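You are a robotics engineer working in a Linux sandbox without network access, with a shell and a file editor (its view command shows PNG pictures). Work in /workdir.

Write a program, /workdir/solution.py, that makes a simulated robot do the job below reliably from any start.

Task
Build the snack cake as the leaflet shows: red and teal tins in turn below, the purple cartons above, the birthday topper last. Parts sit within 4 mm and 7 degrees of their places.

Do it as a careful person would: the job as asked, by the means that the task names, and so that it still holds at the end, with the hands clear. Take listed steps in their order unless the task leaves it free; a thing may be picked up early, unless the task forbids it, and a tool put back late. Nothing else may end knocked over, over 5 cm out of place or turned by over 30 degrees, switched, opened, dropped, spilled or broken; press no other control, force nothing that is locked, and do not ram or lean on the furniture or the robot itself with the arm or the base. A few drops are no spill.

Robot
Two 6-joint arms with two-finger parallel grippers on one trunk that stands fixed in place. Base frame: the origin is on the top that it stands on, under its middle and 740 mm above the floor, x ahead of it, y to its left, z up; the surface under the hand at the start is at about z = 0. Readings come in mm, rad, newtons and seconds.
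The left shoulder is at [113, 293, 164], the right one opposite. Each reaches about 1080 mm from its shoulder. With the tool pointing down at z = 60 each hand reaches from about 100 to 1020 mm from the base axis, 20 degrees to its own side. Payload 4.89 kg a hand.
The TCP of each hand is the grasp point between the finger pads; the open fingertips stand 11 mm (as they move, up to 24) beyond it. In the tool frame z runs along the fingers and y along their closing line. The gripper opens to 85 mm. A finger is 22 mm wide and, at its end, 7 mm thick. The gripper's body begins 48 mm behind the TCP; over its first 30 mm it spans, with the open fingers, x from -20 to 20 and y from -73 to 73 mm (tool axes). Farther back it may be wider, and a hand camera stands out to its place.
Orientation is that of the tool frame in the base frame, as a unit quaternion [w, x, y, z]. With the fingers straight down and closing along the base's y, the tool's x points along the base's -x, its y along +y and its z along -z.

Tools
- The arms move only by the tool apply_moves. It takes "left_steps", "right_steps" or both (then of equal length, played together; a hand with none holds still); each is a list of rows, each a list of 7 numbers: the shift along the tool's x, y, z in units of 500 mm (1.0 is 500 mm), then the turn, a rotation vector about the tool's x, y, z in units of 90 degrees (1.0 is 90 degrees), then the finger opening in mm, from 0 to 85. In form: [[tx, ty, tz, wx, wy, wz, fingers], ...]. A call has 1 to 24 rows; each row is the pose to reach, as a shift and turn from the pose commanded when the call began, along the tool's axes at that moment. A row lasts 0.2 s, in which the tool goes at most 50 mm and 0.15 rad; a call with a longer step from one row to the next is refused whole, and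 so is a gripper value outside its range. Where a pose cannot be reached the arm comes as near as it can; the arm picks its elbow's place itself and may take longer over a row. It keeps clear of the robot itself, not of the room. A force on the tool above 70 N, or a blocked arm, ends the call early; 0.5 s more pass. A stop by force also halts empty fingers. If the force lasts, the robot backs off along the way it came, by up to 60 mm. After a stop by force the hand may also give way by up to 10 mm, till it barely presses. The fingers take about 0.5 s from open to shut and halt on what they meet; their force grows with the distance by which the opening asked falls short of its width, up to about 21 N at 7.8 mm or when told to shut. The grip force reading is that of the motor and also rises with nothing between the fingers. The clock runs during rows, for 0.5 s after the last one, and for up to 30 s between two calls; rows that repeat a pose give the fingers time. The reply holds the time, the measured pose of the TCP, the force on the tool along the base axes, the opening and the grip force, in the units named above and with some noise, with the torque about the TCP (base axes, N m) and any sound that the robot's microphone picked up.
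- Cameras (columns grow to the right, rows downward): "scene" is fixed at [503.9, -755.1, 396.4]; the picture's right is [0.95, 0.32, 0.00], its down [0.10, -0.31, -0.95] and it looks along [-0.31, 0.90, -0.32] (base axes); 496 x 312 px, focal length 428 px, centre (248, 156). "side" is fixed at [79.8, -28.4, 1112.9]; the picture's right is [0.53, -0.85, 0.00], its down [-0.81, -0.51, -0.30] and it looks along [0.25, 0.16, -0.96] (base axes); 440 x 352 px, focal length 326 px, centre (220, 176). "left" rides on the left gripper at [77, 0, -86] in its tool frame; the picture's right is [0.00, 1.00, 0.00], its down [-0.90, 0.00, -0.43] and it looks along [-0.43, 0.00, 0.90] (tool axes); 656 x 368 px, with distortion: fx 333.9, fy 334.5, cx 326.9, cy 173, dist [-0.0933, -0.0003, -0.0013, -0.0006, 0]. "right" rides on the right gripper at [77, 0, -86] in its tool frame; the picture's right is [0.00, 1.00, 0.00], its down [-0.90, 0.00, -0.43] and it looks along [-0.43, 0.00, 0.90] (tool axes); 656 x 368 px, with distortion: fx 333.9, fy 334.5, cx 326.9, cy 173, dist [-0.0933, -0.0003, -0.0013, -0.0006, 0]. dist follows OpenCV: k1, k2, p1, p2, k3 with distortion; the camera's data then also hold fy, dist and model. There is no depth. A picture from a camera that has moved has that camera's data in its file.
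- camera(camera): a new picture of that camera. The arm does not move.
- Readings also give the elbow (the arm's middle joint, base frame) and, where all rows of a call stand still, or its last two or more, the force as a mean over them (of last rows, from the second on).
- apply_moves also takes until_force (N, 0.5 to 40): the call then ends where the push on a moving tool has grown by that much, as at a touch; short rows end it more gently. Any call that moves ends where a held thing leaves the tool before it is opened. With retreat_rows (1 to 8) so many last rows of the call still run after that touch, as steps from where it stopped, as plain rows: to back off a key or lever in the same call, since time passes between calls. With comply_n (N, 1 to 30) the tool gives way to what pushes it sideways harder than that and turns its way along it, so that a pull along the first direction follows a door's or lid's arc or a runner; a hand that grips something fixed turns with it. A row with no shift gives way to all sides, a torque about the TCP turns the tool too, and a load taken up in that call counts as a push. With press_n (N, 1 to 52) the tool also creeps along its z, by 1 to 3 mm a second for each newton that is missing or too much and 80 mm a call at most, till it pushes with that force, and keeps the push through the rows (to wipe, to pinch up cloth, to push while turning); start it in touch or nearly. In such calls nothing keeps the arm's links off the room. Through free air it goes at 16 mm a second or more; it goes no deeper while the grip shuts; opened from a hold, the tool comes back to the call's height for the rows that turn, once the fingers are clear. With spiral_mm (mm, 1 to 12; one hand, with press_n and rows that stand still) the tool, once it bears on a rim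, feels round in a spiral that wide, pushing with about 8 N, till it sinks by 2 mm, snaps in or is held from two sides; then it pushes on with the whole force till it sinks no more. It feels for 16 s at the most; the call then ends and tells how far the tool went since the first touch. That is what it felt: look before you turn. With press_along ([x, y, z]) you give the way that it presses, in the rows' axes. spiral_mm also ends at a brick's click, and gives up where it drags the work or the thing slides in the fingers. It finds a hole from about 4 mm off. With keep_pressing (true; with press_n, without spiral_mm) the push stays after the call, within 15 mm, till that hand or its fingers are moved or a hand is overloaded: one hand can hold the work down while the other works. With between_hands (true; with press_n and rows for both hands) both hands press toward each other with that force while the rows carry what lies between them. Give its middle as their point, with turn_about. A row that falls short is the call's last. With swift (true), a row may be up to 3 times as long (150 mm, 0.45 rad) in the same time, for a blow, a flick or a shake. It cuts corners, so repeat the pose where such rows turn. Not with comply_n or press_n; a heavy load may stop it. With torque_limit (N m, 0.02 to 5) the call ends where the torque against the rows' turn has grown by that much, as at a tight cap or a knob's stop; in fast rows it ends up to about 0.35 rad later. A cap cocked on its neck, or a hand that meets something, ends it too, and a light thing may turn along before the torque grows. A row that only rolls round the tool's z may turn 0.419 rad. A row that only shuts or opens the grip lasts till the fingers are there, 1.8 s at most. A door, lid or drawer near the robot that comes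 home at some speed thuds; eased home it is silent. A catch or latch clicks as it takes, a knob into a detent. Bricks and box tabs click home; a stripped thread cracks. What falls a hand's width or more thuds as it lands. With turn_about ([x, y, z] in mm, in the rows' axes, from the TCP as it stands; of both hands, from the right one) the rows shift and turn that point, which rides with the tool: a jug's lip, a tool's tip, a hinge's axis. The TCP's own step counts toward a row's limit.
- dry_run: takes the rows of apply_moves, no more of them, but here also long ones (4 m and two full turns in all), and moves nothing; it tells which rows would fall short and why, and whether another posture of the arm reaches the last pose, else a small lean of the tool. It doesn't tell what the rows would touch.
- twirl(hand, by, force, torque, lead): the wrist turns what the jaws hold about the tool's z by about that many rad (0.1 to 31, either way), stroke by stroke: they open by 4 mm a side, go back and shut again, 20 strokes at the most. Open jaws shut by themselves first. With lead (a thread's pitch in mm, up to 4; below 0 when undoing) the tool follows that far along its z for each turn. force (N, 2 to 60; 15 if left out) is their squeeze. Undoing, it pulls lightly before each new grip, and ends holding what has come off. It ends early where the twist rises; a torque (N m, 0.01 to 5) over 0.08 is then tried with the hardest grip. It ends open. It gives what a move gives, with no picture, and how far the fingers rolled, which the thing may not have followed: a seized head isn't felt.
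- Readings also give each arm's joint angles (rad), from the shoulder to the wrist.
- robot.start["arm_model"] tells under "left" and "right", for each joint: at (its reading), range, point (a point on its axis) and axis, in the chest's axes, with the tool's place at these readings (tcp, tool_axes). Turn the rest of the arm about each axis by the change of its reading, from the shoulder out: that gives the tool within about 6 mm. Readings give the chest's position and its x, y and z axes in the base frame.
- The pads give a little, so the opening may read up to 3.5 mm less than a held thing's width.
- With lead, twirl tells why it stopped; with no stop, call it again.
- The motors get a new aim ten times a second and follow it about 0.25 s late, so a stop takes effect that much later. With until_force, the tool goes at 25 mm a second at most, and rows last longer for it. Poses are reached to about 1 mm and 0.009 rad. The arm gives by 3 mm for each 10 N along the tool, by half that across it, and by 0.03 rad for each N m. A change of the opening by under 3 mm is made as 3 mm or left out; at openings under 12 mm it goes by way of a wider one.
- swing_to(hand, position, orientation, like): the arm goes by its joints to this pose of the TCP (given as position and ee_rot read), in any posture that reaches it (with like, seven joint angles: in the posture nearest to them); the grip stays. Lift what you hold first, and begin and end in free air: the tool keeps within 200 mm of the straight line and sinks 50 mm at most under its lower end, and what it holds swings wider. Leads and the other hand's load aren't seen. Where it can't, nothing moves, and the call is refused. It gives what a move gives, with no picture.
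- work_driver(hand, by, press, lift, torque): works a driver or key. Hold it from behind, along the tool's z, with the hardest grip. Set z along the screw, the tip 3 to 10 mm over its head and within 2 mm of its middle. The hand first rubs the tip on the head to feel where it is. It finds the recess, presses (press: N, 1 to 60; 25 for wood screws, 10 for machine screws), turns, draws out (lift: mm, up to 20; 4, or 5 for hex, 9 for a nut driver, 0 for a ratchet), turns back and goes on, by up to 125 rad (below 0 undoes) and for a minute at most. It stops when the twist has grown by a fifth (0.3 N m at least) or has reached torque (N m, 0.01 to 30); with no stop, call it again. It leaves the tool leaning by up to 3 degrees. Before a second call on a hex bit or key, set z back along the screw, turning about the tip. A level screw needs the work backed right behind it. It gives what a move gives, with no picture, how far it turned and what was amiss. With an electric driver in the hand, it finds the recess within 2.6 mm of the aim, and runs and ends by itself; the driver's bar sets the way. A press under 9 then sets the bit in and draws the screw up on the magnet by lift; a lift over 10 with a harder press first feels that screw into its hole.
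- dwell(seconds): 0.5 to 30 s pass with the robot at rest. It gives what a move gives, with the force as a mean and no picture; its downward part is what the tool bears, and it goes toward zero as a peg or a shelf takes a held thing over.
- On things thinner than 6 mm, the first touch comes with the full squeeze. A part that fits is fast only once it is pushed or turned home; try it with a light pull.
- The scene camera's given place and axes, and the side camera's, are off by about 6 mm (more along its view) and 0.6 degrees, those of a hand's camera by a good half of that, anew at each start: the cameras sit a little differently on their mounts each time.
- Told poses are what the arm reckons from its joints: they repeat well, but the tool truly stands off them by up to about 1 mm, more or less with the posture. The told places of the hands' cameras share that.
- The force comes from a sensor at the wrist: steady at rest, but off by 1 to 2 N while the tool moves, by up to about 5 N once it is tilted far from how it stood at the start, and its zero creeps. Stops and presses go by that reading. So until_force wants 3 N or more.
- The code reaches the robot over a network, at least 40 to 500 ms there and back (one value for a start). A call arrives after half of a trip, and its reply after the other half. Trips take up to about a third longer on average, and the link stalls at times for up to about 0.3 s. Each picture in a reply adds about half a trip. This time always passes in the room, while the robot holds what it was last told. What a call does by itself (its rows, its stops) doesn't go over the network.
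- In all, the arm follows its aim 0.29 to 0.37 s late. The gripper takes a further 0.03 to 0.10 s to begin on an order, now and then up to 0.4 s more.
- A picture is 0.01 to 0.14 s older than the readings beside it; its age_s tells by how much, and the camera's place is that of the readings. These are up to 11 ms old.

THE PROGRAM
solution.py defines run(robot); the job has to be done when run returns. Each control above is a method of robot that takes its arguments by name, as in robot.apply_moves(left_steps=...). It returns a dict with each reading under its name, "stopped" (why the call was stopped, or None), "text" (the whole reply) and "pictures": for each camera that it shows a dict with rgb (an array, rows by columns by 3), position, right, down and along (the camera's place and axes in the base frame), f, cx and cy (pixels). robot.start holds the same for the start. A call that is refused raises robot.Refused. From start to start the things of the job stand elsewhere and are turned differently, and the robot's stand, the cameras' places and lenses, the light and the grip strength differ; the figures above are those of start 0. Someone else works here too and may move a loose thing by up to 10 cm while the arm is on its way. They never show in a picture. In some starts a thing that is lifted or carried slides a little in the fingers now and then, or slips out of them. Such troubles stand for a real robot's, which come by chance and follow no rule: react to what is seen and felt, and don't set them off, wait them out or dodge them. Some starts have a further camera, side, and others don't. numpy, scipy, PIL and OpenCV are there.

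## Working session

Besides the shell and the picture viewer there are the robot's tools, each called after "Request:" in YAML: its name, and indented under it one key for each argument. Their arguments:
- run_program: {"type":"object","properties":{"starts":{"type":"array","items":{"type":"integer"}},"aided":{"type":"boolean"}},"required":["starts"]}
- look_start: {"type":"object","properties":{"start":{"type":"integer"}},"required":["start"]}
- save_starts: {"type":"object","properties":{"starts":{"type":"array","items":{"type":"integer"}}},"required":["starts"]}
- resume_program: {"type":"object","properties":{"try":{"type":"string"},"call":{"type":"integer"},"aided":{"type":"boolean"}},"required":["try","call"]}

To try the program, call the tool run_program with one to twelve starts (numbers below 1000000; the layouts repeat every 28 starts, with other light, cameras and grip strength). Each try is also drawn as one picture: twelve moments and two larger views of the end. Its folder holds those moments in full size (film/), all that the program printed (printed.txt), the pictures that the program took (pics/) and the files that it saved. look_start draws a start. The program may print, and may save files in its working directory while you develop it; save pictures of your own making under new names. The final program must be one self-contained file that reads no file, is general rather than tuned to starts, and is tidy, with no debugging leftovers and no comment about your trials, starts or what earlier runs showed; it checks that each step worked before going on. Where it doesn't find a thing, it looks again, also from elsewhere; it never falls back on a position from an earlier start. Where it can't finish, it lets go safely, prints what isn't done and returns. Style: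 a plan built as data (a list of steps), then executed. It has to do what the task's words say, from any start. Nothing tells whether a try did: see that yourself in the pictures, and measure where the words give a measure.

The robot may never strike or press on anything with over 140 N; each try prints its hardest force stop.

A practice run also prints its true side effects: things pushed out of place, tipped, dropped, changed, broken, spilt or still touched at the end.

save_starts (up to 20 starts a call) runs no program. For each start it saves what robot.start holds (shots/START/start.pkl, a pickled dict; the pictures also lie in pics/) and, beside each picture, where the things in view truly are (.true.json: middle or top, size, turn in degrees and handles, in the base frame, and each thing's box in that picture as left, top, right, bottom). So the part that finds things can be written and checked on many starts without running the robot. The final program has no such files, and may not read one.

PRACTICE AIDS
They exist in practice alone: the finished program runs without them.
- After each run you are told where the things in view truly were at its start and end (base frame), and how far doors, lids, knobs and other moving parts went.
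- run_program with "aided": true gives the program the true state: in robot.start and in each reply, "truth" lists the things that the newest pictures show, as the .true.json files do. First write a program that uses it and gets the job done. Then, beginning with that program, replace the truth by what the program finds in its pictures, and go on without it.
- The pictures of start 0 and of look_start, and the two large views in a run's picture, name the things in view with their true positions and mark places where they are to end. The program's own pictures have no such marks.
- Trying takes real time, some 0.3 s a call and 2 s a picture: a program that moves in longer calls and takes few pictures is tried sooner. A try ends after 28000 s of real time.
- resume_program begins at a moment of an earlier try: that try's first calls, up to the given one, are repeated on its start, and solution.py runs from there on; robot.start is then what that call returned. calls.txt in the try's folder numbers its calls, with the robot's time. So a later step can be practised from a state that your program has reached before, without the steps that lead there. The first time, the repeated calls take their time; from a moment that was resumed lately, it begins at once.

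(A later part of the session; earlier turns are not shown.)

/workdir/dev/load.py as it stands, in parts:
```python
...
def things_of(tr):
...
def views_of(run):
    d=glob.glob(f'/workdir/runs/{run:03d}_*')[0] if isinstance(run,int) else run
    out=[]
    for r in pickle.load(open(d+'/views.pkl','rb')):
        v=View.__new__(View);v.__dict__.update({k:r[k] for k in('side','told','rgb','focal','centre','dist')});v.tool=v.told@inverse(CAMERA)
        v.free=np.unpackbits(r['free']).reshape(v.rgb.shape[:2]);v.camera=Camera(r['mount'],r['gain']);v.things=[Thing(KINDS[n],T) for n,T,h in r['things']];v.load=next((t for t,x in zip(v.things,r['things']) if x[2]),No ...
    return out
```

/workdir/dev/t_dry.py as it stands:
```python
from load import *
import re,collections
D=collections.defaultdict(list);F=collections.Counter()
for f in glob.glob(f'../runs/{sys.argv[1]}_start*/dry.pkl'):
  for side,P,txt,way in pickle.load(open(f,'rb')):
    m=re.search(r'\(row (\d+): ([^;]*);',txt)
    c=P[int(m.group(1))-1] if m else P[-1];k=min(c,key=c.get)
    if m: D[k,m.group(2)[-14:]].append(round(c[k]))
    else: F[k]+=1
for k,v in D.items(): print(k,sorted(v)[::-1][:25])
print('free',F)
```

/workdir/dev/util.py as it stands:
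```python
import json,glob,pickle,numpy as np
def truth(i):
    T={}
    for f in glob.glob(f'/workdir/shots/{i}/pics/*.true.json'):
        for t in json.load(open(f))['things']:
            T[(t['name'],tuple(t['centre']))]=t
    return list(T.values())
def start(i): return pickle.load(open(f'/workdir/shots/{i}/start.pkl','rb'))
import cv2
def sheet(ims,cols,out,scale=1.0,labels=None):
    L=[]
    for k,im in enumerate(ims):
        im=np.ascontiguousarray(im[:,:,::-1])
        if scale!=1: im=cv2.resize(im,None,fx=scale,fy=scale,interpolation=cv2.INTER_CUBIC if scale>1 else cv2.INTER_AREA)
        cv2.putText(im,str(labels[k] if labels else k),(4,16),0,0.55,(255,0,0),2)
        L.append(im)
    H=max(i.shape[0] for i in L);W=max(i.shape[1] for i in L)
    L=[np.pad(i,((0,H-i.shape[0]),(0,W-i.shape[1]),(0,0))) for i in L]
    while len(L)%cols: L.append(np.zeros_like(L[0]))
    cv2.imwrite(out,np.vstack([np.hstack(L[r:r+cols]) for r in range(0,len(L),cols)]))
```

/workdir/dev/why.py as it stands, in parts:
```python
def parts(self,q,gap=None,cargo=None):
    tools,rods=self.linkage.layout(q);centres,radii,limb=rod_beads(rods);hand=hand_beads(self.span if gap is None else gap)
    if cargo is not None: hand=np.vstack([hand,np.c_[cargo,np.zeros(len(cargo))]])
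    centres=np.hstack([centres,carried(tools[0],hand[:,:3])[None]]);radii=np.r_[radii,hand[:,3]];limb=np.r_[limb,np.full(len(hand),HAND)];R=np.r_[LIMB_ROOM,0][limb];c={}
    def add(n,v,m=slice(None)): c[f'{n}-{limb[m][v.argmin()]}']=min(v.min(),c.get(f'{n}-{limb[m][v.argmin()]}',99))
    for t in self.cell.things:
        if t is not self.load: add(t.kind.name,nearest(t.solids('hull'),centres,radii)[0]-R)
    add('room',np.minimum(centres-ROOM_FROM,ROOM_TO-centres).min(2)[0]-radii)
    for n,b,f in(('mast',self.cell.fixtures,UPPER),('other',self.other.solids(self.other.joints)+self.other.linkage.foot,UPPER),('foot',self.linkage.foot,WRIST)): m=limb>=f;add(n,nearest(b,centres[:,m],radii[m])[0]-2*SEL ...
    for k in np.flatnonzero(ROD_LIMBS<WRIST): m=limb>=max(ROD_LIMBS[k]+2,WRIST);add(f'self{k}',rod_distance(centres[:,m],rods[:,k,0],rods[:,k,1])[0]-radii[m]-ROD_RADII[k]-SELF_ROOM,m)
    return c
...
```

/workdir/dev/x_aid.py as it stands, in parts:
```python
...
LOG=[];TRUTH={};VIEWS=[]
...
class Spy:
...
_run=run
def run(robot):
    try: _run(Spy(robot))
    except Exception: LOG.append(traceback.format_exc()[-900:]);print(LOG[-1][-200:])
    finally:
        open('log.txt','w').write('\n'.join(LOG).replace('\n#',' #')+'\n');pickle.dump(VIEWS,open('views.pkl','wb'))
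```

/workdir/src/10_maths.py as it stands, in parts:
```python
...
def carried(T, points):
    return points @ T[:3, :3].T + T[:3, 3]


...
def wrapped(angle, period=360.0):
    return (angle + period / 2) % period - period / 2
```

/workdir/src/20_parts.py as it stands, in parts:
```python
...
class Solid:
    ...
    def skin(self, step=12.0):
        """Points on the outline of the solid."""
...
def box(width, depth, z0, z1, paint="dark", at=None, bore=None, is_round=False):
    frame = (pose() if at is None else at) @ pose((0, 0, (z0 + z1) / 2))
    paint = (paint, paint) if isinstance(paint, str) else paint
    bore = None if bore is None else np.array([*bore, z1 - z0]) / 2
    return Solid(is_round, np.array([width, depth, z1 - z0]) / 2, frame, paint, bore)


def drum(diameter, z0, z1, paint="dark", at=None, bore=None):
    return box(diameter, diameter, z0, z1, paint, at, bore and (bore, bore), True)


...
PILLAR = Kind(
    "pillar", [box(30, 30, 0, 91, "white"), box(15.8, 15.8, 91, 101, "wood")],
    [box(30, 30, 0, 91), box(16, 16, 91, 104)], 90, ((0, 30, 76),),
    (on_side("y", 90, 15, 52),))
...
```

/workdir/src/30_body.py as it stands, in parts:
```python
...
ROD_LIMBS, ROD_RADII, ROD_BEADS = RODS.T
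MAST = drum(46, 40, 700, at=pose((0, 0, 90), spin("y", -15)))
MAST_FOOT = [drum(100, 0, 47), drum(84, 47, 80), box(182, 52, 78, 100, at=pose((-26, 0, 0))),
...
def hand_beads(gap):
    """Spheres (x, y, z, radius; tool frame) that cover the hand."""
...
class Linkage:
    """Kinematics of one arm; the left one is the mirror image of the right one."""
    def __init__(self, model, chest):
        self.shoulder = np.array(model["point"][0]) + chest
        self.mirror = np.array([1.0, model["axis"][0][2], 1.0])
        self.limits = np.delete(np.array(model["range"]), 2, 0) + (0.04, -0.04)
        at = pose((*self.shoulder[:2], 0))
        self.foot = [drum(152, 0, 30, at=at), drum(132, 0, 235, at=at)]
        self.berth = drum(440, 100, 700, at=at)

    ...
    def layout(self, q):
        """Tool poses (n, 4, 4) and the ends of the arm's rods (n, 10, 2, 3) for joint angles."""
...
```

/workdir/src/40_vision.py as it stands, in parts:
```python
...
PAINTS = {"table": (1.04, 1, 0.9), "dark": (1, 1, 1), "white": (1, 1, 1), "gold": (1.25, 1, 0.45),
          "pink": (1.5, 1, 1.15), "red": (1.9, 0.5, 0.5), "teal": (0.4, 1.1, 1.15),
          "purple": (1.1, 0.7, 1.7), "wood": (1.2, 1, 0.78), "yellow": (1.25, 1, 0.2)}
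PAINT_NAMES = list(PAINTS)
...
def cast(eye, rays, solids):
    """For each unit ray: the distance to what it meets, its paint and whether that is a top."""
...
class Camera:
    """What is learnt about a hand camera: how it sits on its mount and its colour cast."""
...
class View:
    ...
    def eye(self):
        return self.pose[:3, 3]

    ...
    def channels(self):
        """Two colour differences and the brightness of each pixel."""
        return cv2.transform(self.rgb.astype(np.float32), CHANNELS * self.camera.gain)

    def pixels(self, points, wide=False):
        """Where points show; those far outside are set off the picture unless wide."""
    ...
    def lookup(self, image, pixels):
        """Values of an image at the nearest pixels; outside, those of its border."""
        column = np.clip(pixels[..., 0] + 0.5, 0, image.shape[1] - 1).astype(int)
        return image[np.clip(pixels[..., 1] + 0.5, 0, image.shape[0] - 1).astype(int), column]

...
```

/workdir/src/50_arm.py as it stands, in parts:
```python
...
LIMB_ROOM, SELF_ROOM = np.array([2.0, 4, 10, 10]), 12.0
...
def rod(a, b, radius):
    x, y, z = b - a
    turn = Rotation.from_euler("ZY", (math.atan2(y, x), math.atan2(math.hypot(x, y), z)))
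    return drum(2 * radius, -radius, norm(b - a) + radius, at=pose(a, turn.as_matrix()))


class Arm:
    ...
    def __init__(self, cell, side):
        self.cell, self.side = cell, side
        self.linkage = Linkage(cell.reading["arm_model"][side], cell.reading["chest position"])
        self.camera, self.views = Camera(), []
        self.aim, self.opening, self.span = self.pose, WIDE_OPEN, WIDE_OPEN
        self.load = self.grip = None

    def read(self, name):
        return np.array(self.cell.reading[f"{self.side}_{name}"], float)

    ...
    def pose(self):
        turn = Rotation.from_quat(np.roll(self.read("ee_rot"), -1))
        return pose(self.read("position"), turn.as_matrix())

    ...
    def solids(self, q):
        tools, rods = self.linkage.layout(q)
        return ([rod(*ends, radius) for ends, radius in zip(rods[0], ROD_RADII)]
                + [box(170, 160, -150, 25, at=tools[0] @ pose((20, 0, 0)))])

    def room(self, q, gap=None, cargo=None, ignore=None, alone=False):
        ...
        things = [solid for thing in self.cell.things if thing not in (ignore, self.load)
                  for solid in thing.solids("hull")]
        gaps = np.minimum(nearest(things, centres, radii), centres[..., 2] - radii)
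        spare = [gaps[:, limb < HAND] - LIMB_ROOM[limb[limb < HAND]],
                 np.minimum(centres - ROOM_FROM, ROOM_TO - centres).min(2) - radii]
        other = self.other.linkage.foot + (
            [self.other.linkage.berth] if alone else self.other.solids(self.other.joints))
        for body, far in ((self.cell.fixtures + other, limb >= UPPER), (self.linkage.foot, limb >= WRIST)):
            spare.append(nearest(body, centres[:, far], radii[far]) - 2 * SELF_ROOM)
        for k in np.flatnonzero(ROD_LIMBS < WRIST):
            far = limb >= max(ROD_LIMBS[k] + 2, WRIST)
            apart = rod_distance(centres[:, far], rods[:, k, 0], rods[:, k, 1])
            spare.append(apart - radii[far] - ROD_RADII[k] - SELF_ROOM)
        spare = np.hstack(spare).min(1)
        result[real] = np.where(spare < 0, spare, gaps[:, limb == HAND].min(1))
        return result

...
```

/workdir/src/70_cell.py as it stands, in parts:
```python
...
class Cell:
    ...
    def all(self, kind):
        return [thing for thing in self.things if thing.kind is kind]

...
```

Request:
run_program:
  starts: [48]
  aided: true

```text
start 48: the program ran to its end; ended at 114 s after 300 calls; force stops 0; side effects: none; picture: runs/032_start48/film.png
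truly, at the start (base frame, mm): round cake board middle [340.0, -2.0, 19.0], turned -89.0 degrees; square pillar middle [493.0, 361.0, 52.0], turned 9.0 degrees; red wafer roll tin middle [377.0, 434.0, 45.0], turned -70.0 degrees; teal wafer roll tin middle [178.0, 87.0, 45.0], turned -137.0 degrees; red wafer roll tin middle [134.0, 9.0, 45.0], turned 99.0 degrees; teal wafer roll tin middle [188.0, 164.0, 45.0], turned -10.0 degrees; red wafer roll tin middle [316.0, 285.0, 45.0], turned 126.0 degrees; teal wafer roll tin middle [484.0, 148.0, 45.0], turned -86.0 degrees; middle tier middle [334.0, -398.0, 42.0], turned 115.0 degrees; plum drop carton middle [495.0, -39.0, 31.0], turned -83.0 degrees; plum drop carton middle [231.0, -224.0, 31.0], turned -105.0 degrees; plum drop carton middle [484.0, -234.0, 31.0], turned -86.0 degrees; plum drop carton middle [264.0, -156.0, 31.0], turned -52.0 degrees; top tier middle [88.0, -116.0, 22.0], turned -99.0 degrees; birthday topper middle [549.0, 278.0, 57.0], turned -116.0 degrees; leaflet middle [624.0, 0.0, 133.0], turned -90.0 degrees
truly, at the end (base frame, mm): round cake board middle [340.0, -2.0, 19.0], turned -89.0 degrees; square pillar middle [493.0, 361.0, 52.0], turned 9.0 degrees; red wafer roll tin middle [377.0, 434.0, 45.0], turned -70.0 degrees; teal wafer roll tin middle [178.0, 87.0, 45.0], turned -137.0 degrees; red wafer roll tin middle [134.0, 9.0, 45.0], turned 99.0 degrees; teal wafer roll tin middle [188.0, 164.0, 45.0], turned -10.0 degrees; red wafer roll tin middle [316.0, 285.0, 45.0], turned 126.0 degrees; teal wafer roll tin middle [484.0, 148.0, 45.0], turned -86.0 degrees; middle tier middle [334.0, -398.0, 42.0], turned 115.0 degrees; plum drop carton middle [495.0, -39.0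, 31.0], turned -83.0 degrees; plum drop carton middle [231.0, -224.0, 31.0], turned -105.0 degrees; plum drop carton middle [484.0, -234.0, 31.0], turned -86.0 degrees; plum drop carton middle [264.0, -156.0, 31.0], turned -52.0 degrees; top tier middle [88.0, -116.0, 22.0], turned -99.0 degrees; birthday topper middle [549.0, 278.0, 57.0], turned -116.0 degrees; leaflet middle [624.0, 0.0, 133.0], turned -90.0 degrees
```

```bash
cd /workdir; python - <<'E'
s=open('dev/x_aid.py').read()
s=s.replace("""def run(robot):
    try: _run(Spy(robot))""","""def _alarm(*a): raise KeyboardInterrupt('watchdog')
def run(robot):
    import signal
    try: signal.signal(signal.SIGALRM,_alarm);signal.alarm(3000)
    except Exception as e: LOG.append('no watchdog '+str(e))
    try: _run(Spy(robot))""").replace("except Exception: LOG.append(traceback","except BaseException: LOG.append(traceback")
open('dev/x_aid.py','w').write(s)
E
cd dev; cat ../runs/032*/log.txt | head -5; python t_dry.py 032
```

```text
('self1-4', "e robot's body") [10, 6, -7, -11, -12, -12, -12, -12, -12, -12, -13, -14, -14, -14, -14, -14, -14, -14, -15, -15, -15, -15, -15, -15, -16]
('foot-4', "e robot's body") [7, 6, -1, -2, -5, -7, -7, -7, -8, -8, -9, -10, -11, -12, -13, -14, -15, -15, -16, -16, -17, -18]
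('mast-4', "e robot's body") [-14, -18]
('self1-3', "e robot's body") [5, -13, -14, -16, -17, -18, -19]
('mast-1', ' the shoulder)') [16, 16, 16, 16, 16, 16, 16, 16, 16, 16, 16, -6]
('mast-3', "e robot's body") [-12, -15]
('self1-4', ' the shoulder)') [-2]
('mast-2', "e robot's body") [-13, -14, -14]
('mast-1', "e robot's body") [16]
('room-3', ' the shoulder)') [13]
('foot-4', ' the shoulder)') [4]
('room-3', "e robot's body") [-8]
free Counter({'self1-4': 54, 'mast-1': 40, 'mast-3': 40, 'mast-4': 28, 'foot-4': 17, 'self6-4': 16, 'self1-3': 7, 'mast-2': 1})
```

```bash
cd /workdir/dev; python - <<'E'
from load import *
import re
s=start(0)
for side,P,txt,way in pickle.load(open('../runs/032_start48/dry.pkl','rb')):
    m=re.search(r'\(row (\d+): ([^;]*);',txt)
    if not m: continue
    r=int(m.group(1))-1;c=P[r];k=min(c,key=c.get)
    if c[k]>-3:
        L=Linkage(s['arm_model'][side],s['chest position']);T,rods=L.layout(way[r]);w=T[0,:3,3]-242*T[0,:3,2]-L.shoulder
        print(side[0],r,len(way),k,round(c[k]),way[r],'rad',round(math.sqrt(w[0]**2+w[1]**2-134**2)),T[0,:3,3].round(),txt[txt.index('(row'):][:125])
E
```

```text
l 14 22 foot-4 -2 [-2.1  -0.34  2.66  1.72  1.93 -0.39] rad 227 [ 53. 529.  54.] (row 15: the arm would meet the robot's body; short by 4.0 mm and 0.017 rad; no clear posture reaches the last pose from here
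l 7 22 mast-1 16 [-1.07 -0.46  2.4   1.57  1.64  2.12] rad 271 [252. 526. 143.] (row 8: joint 6 at its end (1 is at the shoulder); short by 10.0 mm and 1.274 rad; no clear posture reaches the last pose fro
l 13 22 self1-3 5 [-0.23  0.73  2.74  4.39  2.02  0.29] rad 217 [445. 480.  55.] (row 14: the arm would meet the robot's body; short by 5.0 mm and 0.017 rad; no clear posture reaches the last pose from here
l 9 22 self1-4 10 [-1.31 -0.68  2.3   1.3   1.66  1.85] rad 219 [204. 529. 215.] (row 10: the arm would meet the robot's body; short by 14.0 mm and 2.775 rad; no clear posture reaches the last pose from her
l 12 22 self1-4 -2 [-2.07 -0.87  2.56  1.69  1.57  1.09] rad 164 [ 99. 628. 148.] (row 13: joint 6 at its end (1 is at the shoulder); short by 3.0 mm and 2.112 rad; no clear posture reaches the last pose fro
l 7 22 mast-1 16 [-1.22 -0.37  2.52  2.15  1.57  2.04] rad 276 [280. 634. 105.] (row 8: joint 6 at its end (1 is at the shoulder); short by 12.0 mm and 1.134 rad; another posture of the arm reaches the las
l 8 22 mast-1 16 [ 0.97 -0.13  2.47  2.55  1.61 -2.37] rad 324 [167.  40.  96.] (row 9: joint 6 at its end (1 is at the shoulder); short by 8.0 mm and 0.785 rad; no clear posture reaches the last pose from
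l 8 22 mast-1 16 [-1.1   0.29  2.14  1.43  2.01  2.36] rad 430 [199. 625.  72.] (row 9: joint 6 at its end (1 is at the shoulder); short by 11.0 mm and 1.187 rad; another posture of the arm reaches the las
l 9 22 mast-1 16 [ 1.1  -0.18  2.24  2.05  1.57 -2.05] rad 370 [107.  29. 158.] (row 10: joint 6 at its end (1 is at the shoulder); short by 11.0 mm and 1.152 rad; another posture of the arm reaches the la
l 7 22 mast-1 16 [-1.37 -0.81  2.41  1.61  1.57  2.18] rad 185 [228. 575. 202.] (row 8: joint 6 at its end (1 is at the shoulder); short by 8.0 mm and 1.012 rad; no clear posture reaches the last pose from
l 7 22 mast-1 16 [-1.82 -0.79  2.26  1.47  1.57  1.43] rad 187 [143. 635. 261.] (row 8: joint 6 at its end (1 is at the shoulder); short by 15.0 mm and 1.728 rad; no clear posture reaches the last pose fro
l 8 22 mast-1 16 [-1.84 -0.74  2.42  1.51  1.9   1.48] rad 201 [ 71. 590. 191.] (row 9: the arm would meet the robot's body; short by 31.0 mm and 3.718 rad; no clear posture reaches the last pose from here
l 9 22 self1-4 6 [-1.54 -0.65  2.41  1.47  1.72  1.67] rad 223 [163. 571. 171.] (row 10: the arm would meet the robot's body; short by 21.0 mm and 3.299 rad; no clear posture reaches the last pose from her
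l 8 22 mast-1 16 [-1.85 -0.75  2.5   1.74  1.57  1.36] rad 195 [134. 645. 164.] (row 9: joint 6 at its end (1 is at the shoulder); short by 17.0 mm and 1.78 rad; no clear posture reaches the last pose from
r 8 22 mast-1 16 [ 0.97  0.11  1.67  1.18  1.43 -2.24] rad 515 [138. -12. 250.] (row 9: joint 6 at its end (1 is at the shoulder); short by 10.0 mm and 1.134 rad; another posture of the arm reaches the las
r 14 22 foot-4 7 [-0.76  0.09  2.49  1.65  2.02  2.28] rad 305 [ 173. -488.   44.] (row 15: the arm would meet the robot's body; short by 6.0 mm and 0.035 rad; no clear posture reaches the last pose from here
r 7 22 mast-1 16 [-1.61 -0.77  2.23  1.46  1.57  1.77] rad 195 [ 187. -620.  270.] (row 8: joint 6 at its end (1 is at the shoulder); short by 13.0 mm and 1.396 rad; no clear posture reaches the last pose fro
r 9 22 mast-1 16 [ 1.06 -0.12  2.4   2.28  1.57 -2.31] rad 345 [110. -53.  89.] (row 10: joint 6 at its end (1 is at the shoulder); short by 9.0 mm and 0.89 rad; no clear posture reaches the last pose from
r 19 22 foot-4 -1 [ 0.07 -0.03  2.49  1.45  1.69  0.02] rad 286 [ 134. -310.   72.] (row 20: the arm would meet the robot's body; short by 8.0 mm and 0.017 rad; no clear posture reaches the last pose from here
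r 7 22 room-3 13 [-1.25 -0.38  2.39  1.63  1.64  2.26] rad 289 [ 234. -573.  130.] (row 8: joint 6 at its end (1 is at the shoulder); short by 11.0 mm and 1.1 rad; no clear posture reaches the last pose from 
r 9 22 foot-4 4 [-1.62 -0.85  2.29  1.25  1.98  1.78] rad 169 [  93. -548.  258.] (row 10: joint 6 at its end (1 is at the shoulder); short by 16.0 mm and 1.833 rad; another posture of the arm reaches the la
r 9 22 foot-4 6 [-1.18 -0.53  2.33  1.2   2.01  2.39] rad 249 [ 138. -525.  205.] (row 10: the arm would meet the robot's body; short by 32.0 mm and 4.189 rad; no clear posture reaches the last pose from her
```

```bash
cd /workdir/dev; python - <<'E'
from load import *
import re
s=start(0);rows=[]
for side,P,txt,way in pickle.load(open('../runs/032_start48/dry.pkl','rb')):
    m=re.search(r'\(row (\d+): ([^;]*); short by ([\d.]+) mm and ([\d.]+)',txt)
    r=int(m.group(1))-1 if m else -1;c=P[r];k=min(c,key=c.get)
    if k!='foot-4' or (m and float(m.group(4))>.3): continue
    L=Linkage(s['arm_model'][side],s['chest position']);T,rods=L.layout(way[r]);h=hand_beads(85);p=carried(T[0],h[:,:3]);d=np.hypot(*(p[:,:2]-L.shoulder[:2]).T)-h[:,3];j=d.argmin()
    az=math.degrees(math.atan2(*((p[j]-L.shoulder)*L.mirror)[1::-1])-way[r][0])
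    rows.append((round(p[j,2]),round(d[j]+(float(m.group(3)) if m else 0)),round(az),'HIT' if m else 'ok',int(h[j,3]),round(c['self1-4'])))
for r in sorted(rows): print(r,end=' ')
E
```

```text
Traceback (most recent call last):
  File "<stdin>", line 10, in <module>
KeyError: 'self1-4'
```

```bash
cd /workdir/dev; python - <<'E'
from load import *
import re
s=start(0);rows=[]
for side,P,txt,way in pickle.load(open('../runs/032_start48/dry.pkl','rb')):
    m=re.search(r'\(row (\d+): ([^;]*); short by ([\d.]+) mm and ([\d.]+)',txt)
    r=int(m.group(1))-1 if m else -1;c=P[r];k=min(c,key=c.get)
    if k!='foot-4' or (m and float(m.group(4))>.3): continue
    L=Linkage(s['arm_model'][side],s['chest position']);T,rods=L.layout(way[r]);h=hand_beads(85);p=carried(T[0],h[:,:3]);d=np.hypot(*(p[:,:2]-L.shoulder[:2]).T)-h[:,3];j=d.argmin()
    az=wrapped(math.degrees(math.atan2(*((p[j]-L.shoulder)*L.mirror)[1::-1])-way[r][0]))
    rows.append(f"z{p[j,2]:03.0f} r{d[j]+(float(m.group(3)) if m else 0):.0f} a{az:.0f} {'HIT' if m else 'ok'} b{h[j,3]:.0f};")
print(*sorted(rows))
E
```

```text
z039 r95 a22 HIT b0; z068 r103 a28 HIT b0; z080 r97 a37 HIT b0; z096 r74 a33 ok b0; z108 r79 a-8 HIT b0; z110 r74 a25 ok b0; z112 r78 a47 HIT b0; z137 r78 a-2 HIT b8; z146 r86 a29 HIT b0; z154 r84 a15 HIT b0; z159 r82 a-0 HIT b8; z172 r86 a24 HIT b8; z173 r79 a-0 HIT b0; z178 r87 a24 HIT b0; z180 r92 a30 HIT b22; z190 r83 a21 HIT b8; z192 r88 a30 HIT b0; z205 r73 a-8 ok b0; z218 r74 a20 ok b0; z225 r75 a17 ok b0; z231 r76 a46 HIT b0; z233 r73 a5 ok b8; z238 r74 a1 ok b8; z239 r72 a30 ok b0; z243 r66 a49 ok b0; z245 r70 a54 ok b0; z256 r64 a9 ok b8; z258 r55 a38 ok b0; z259 r61 a9 ok b0; z261 r56 a19 ok b0; z274 r67 a8 ok b8; z275 r29 a-1 HIT b0; z280 r20 a87 ok b0; z350 r78 a16 HIT b22; z355 r52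 a13 HIT b22; z374 r55 a36 ok b22;
```

```bash
cd /workdir; python - <<'E'
s=open('src/30_body.py').read()
s=s.replace("[drum(152, 0, 30, at=at), drum(132, 0, 235, at=at)]","[drum(186, 0, 100, at=at), drum(164, 100, 245, at=at)]")
s=s.replace("MAST = drum(46, 40, 700,","MAST = drum(66, 40, 700,")
open('src/30_body.py','w').write(s)
s=open('src/50_arm.py').read()
s=s.replace("- 2 * SELF_ROOM)","- SELF_ROOM)").replace("rod(*ends, radius) for ends, radius in zip(rods[0], ROD_RADII)","rod(*ends, radius + SELF_ROOM) for ends, radius in zip(rods[0], ROD_RADII)").replace("box(170, 160, -150, 25,","box(190, 180, -150, 35,")
open('src/50_arm.py','w').write(s)
E
sed -i 's/-2\*SELF_ROOM/-SELF_ROOM/' dev/why.py
cd dev; cat > sdata.py <<'E'
from load import *
STARTS=(0,58,59,60,61,62,65,66,67,69,74,82)
def sdata(s):
    d=f'/workdir/runs/025_start{s}';V=views_of(d);T=things_of(pickle.load(open(d+'/truth.pkl','rb')))
    cams={h:Camera() for h in('left','right')}
    for v in V: v.camera=cams[v.side]
    return V,T
E
python - <<'E'
from sdata import *
import collections
G=np.array([(x,y,0) for x in range(120,440,10) for y in range(-400,800,10)],float)
out=collections.defaultdict(list)
for s in STARTS:
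    V,T=sdata(s)
    for h in('left','right'):
        vs=[v for v in V if v.side==h];rgb=np.vstack([v.lookup(v.rgb,v.pixels(G))[v.lookup(v.free,v.pixels(G))>0] for v in vs])+1.
        tab=np.median(rgb/rgb[:,1:2],0);vs[0].camera.gain=np.array(PAINTS['table'])/tab
        if h=='left': print(s,tab,np.median(rgb,0),end='; ')
    acc=collections.defaultdict(list)
    for v in V:
        ch=cv2.GaussianBlur(v.channels(),(0,0),1);c=ch[...,:2]/(ch[...,2:]+5)
        yy,xx=np.nonzero(v.free[::3,::3]);px=np.c_[xx,yy]*3;n=(px-v.centre)/v.focal;r=(n**2).sum(1,keepdims=True);m=n/(1+v.dist[0]*r);m=n/(1+v.dist[0]*(m**2).sum(1,keepdims=True))
        rays=np.c_[m,np.ones(len(m))]@v.pose[:3,:3].T;rays/=norm(rays,axis=1,keepdims=True)
        hit=v.eye+rays*(-v.eye[2]/rays[:,2:]);d0,_,_=cast(v.eye,rays,[x for t in T for x in t.solids('hull')]);k=np.isinf(d0)&(hit[:,0]>120)&(hit[:,0]<600)&(abs(hit[:,1]-200)<450);acc['table'].append(c[px[k,1],px[k,0]])
        for t in T:
            d,p,top=cast(v.eye,rays,t.solids('looks'))
            for q in set(p[np.isfinite(d)]): k=(p==q)&(d<d0+15);acc[t.kind.name[:6]+':'+PAINT_NAMES[q]].append(c[px[k,1],px[k,0]])
    for k,a in acc.items():
        a=np.vstack(a)
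        if len(a)>20: out[k].append(np.percentile(a,(20,50,80),axis=0).T.ravel())
print()
for k,a in out.items(): a=np.array(a);print(f'{k:14}',np.median(a,0),'medians',a[:,[1,4]].min(0),a[:,[1,4]].max(0))
E
```

```text
0 [1.1  1.   0.83] [170. 153. 126.]; 58 [1.19 1.   0.79] [136. 115.  91.]; 59 [1.14 1.   0.82] [180. 160. 131.]; 60 [1.13 1.   0.84] [130. 117. 101.]; 61 [1.15 1.   0.79] [160. 139. 113.]; 62 [1.16 1.   0.76] [194. 166. 125.]; 65 [1.15 1.   0.81] [195. 168. 132.]; 66 [1.11 1.   0.77] [173. 154. 114.]; 67 [1.16 1.   0.77] [177. 152. 113.]; 69 [1.11 1.   0.83] [191. 170. 138.]; 74 [1.18 1.   0.75] [170. 143. 105.]; 82 [1.04 1.   0.86] [166. 162. 141.]; 
table          [0.03 0.04 0.05 0.1  0.12 0.14] medians [0.04 0.12] [0.05 0.14]
middle:wood    [0.08 0.22 0.27 0.16 0.33 0.41] medians [0.2 0.3] [0.23 0.35]
middle:white   [0.04 0.07 0.14 0.12 0.24 0.45] medians [0.05 0.2 ] [0.1  0.33]
middle:gold    [0.05 0.14 0.2  0.37 0.59 0.71] medians [0.05 0.4 ] [0.18 0.7 ]
middle:pink    [0.06 0.16 0.21 0.17 0.36 0.57] medians [0.06 0.14] [0.18 0.55]
carton:purple  [ 0.12  0.23  0.31 -0.52 -0.27 -0.04] medians [ 0.2  -0.32] [ 0.24 -0.21]
leafle:white   [-0.03 -0.02  0.01 -0.04 -0.03  0.01] medians [-0.03 -0.05] [-0.02 -0.02]
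board:white    [0.03 0.07 0.14 0.11 0.23 0.48] medians [0.05 0.2 ] [0.12 0.39]
board:gold     [0.07 0.16 0.2  0.44 0.64 0.71] medians [0.1  0.53] [0.2  0.71]
board:pink     [0.16 0.28 0.46 0.21 0.33 0.53] medians [0.17 0.15] [0.35 0.54]
top ti:white   [0.04 0.09 0.17 0.06 0.14 0.44] medians [0.04 0.1 ] [0.13 0.3 ]
top ti:gold    [0.12 0.18 0.21 0.55 0.69 0.73] medians [-0.05  0.23] [0.23 0.75]
top ti:pink    [0.12 0.29 0.47 0.04 0.12 0.3 ] medians [0.2  0.05] [0.39 0.18]
red ti:white   [0.08 0.26 0.55 0.15 0.22 0.39] medians [0.11 0.17] [0.52 0.39]
red ti:red     [0.38 0.75 1.12 0.29 0.43 0.59] medians [0.58 0.37] [0.88 0.48]
teal t:white   [-0.21 -0.07  0.04 -0.06  0.04  0.13] medians [-0.26 -0.08] [0.   0.11]
teal t:teal    [-0.68 -0.43 -0.12 -0.44 -0.23  0.02] medians [-0.54 -0.33] [-0.13  0.01]
topper:wood    [0.22 0.24 0.26 0.37 0.41 0.54] medians [0.23 0.4 ] [0.26 0.53]
holder:wood    [0.18 0.22 0.26 0.3  0.36 0.44] medians [0.2  0.32] [0.24 0.39]
topper:yellow  [0.14 0.18 0.25 0.47 0.65 0.83] medians [0.15 0.47] [0.22 0.75]
pillar:wood    [0.07 0.18 0.23 0.13 0.29 0.37] medians [0.15 0.25] [0.2  0.35]
pillar:white   [0.02 0.05 0.09 0.07 0.13 0.19] medians [0.04 0.11] [0.06 0.14]
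```

```bash
cd /workdir/dev; cat >> sdata.py <<'E'
G=np.array([(x,y,0) for x in range(120,440,10) for y in range(-400,800,10)],float)
def balanced(s):
    V,T=sdata(s)
    for h in('left','right'):
        vs=[v for v in V if v.side==h];rgb=np.vstack([v.lookup(v.rgb,v.pixels(G))[v.lookup(v.free,v.pixels(G))>0] for v in vs])+1.
        vs[0].camera.gain=np.array(PAINTS['table'])/np.median(rgb/rgb[:,1:2],0)
    return V,T
E
python - <<'E'
from sdata import *
ims=[];lab=[]
for s in STARTS:
    V,T=balanced(s);p=[t for t in T if t.kind is PILLAR][0];n=0
    for v in V:
        px=v.pixels(p.solids('hull')[0].skin())
        if v.lookup(v.free,px).all() and n<3:
            c=px.mean(0).astype(int);im=np.pad(np.clip(v.rgb*v.camera.gain,0,255).astype(np.uint8),((50,50),(50,50),(0,0)))[c[1]:c[1]+100,c[0]:c[0]+100];ims.append(im);lab.append(s);n+=1
sheet(ims,8,'o.png',1.8,lab)
E
```

```text
(no output)
```

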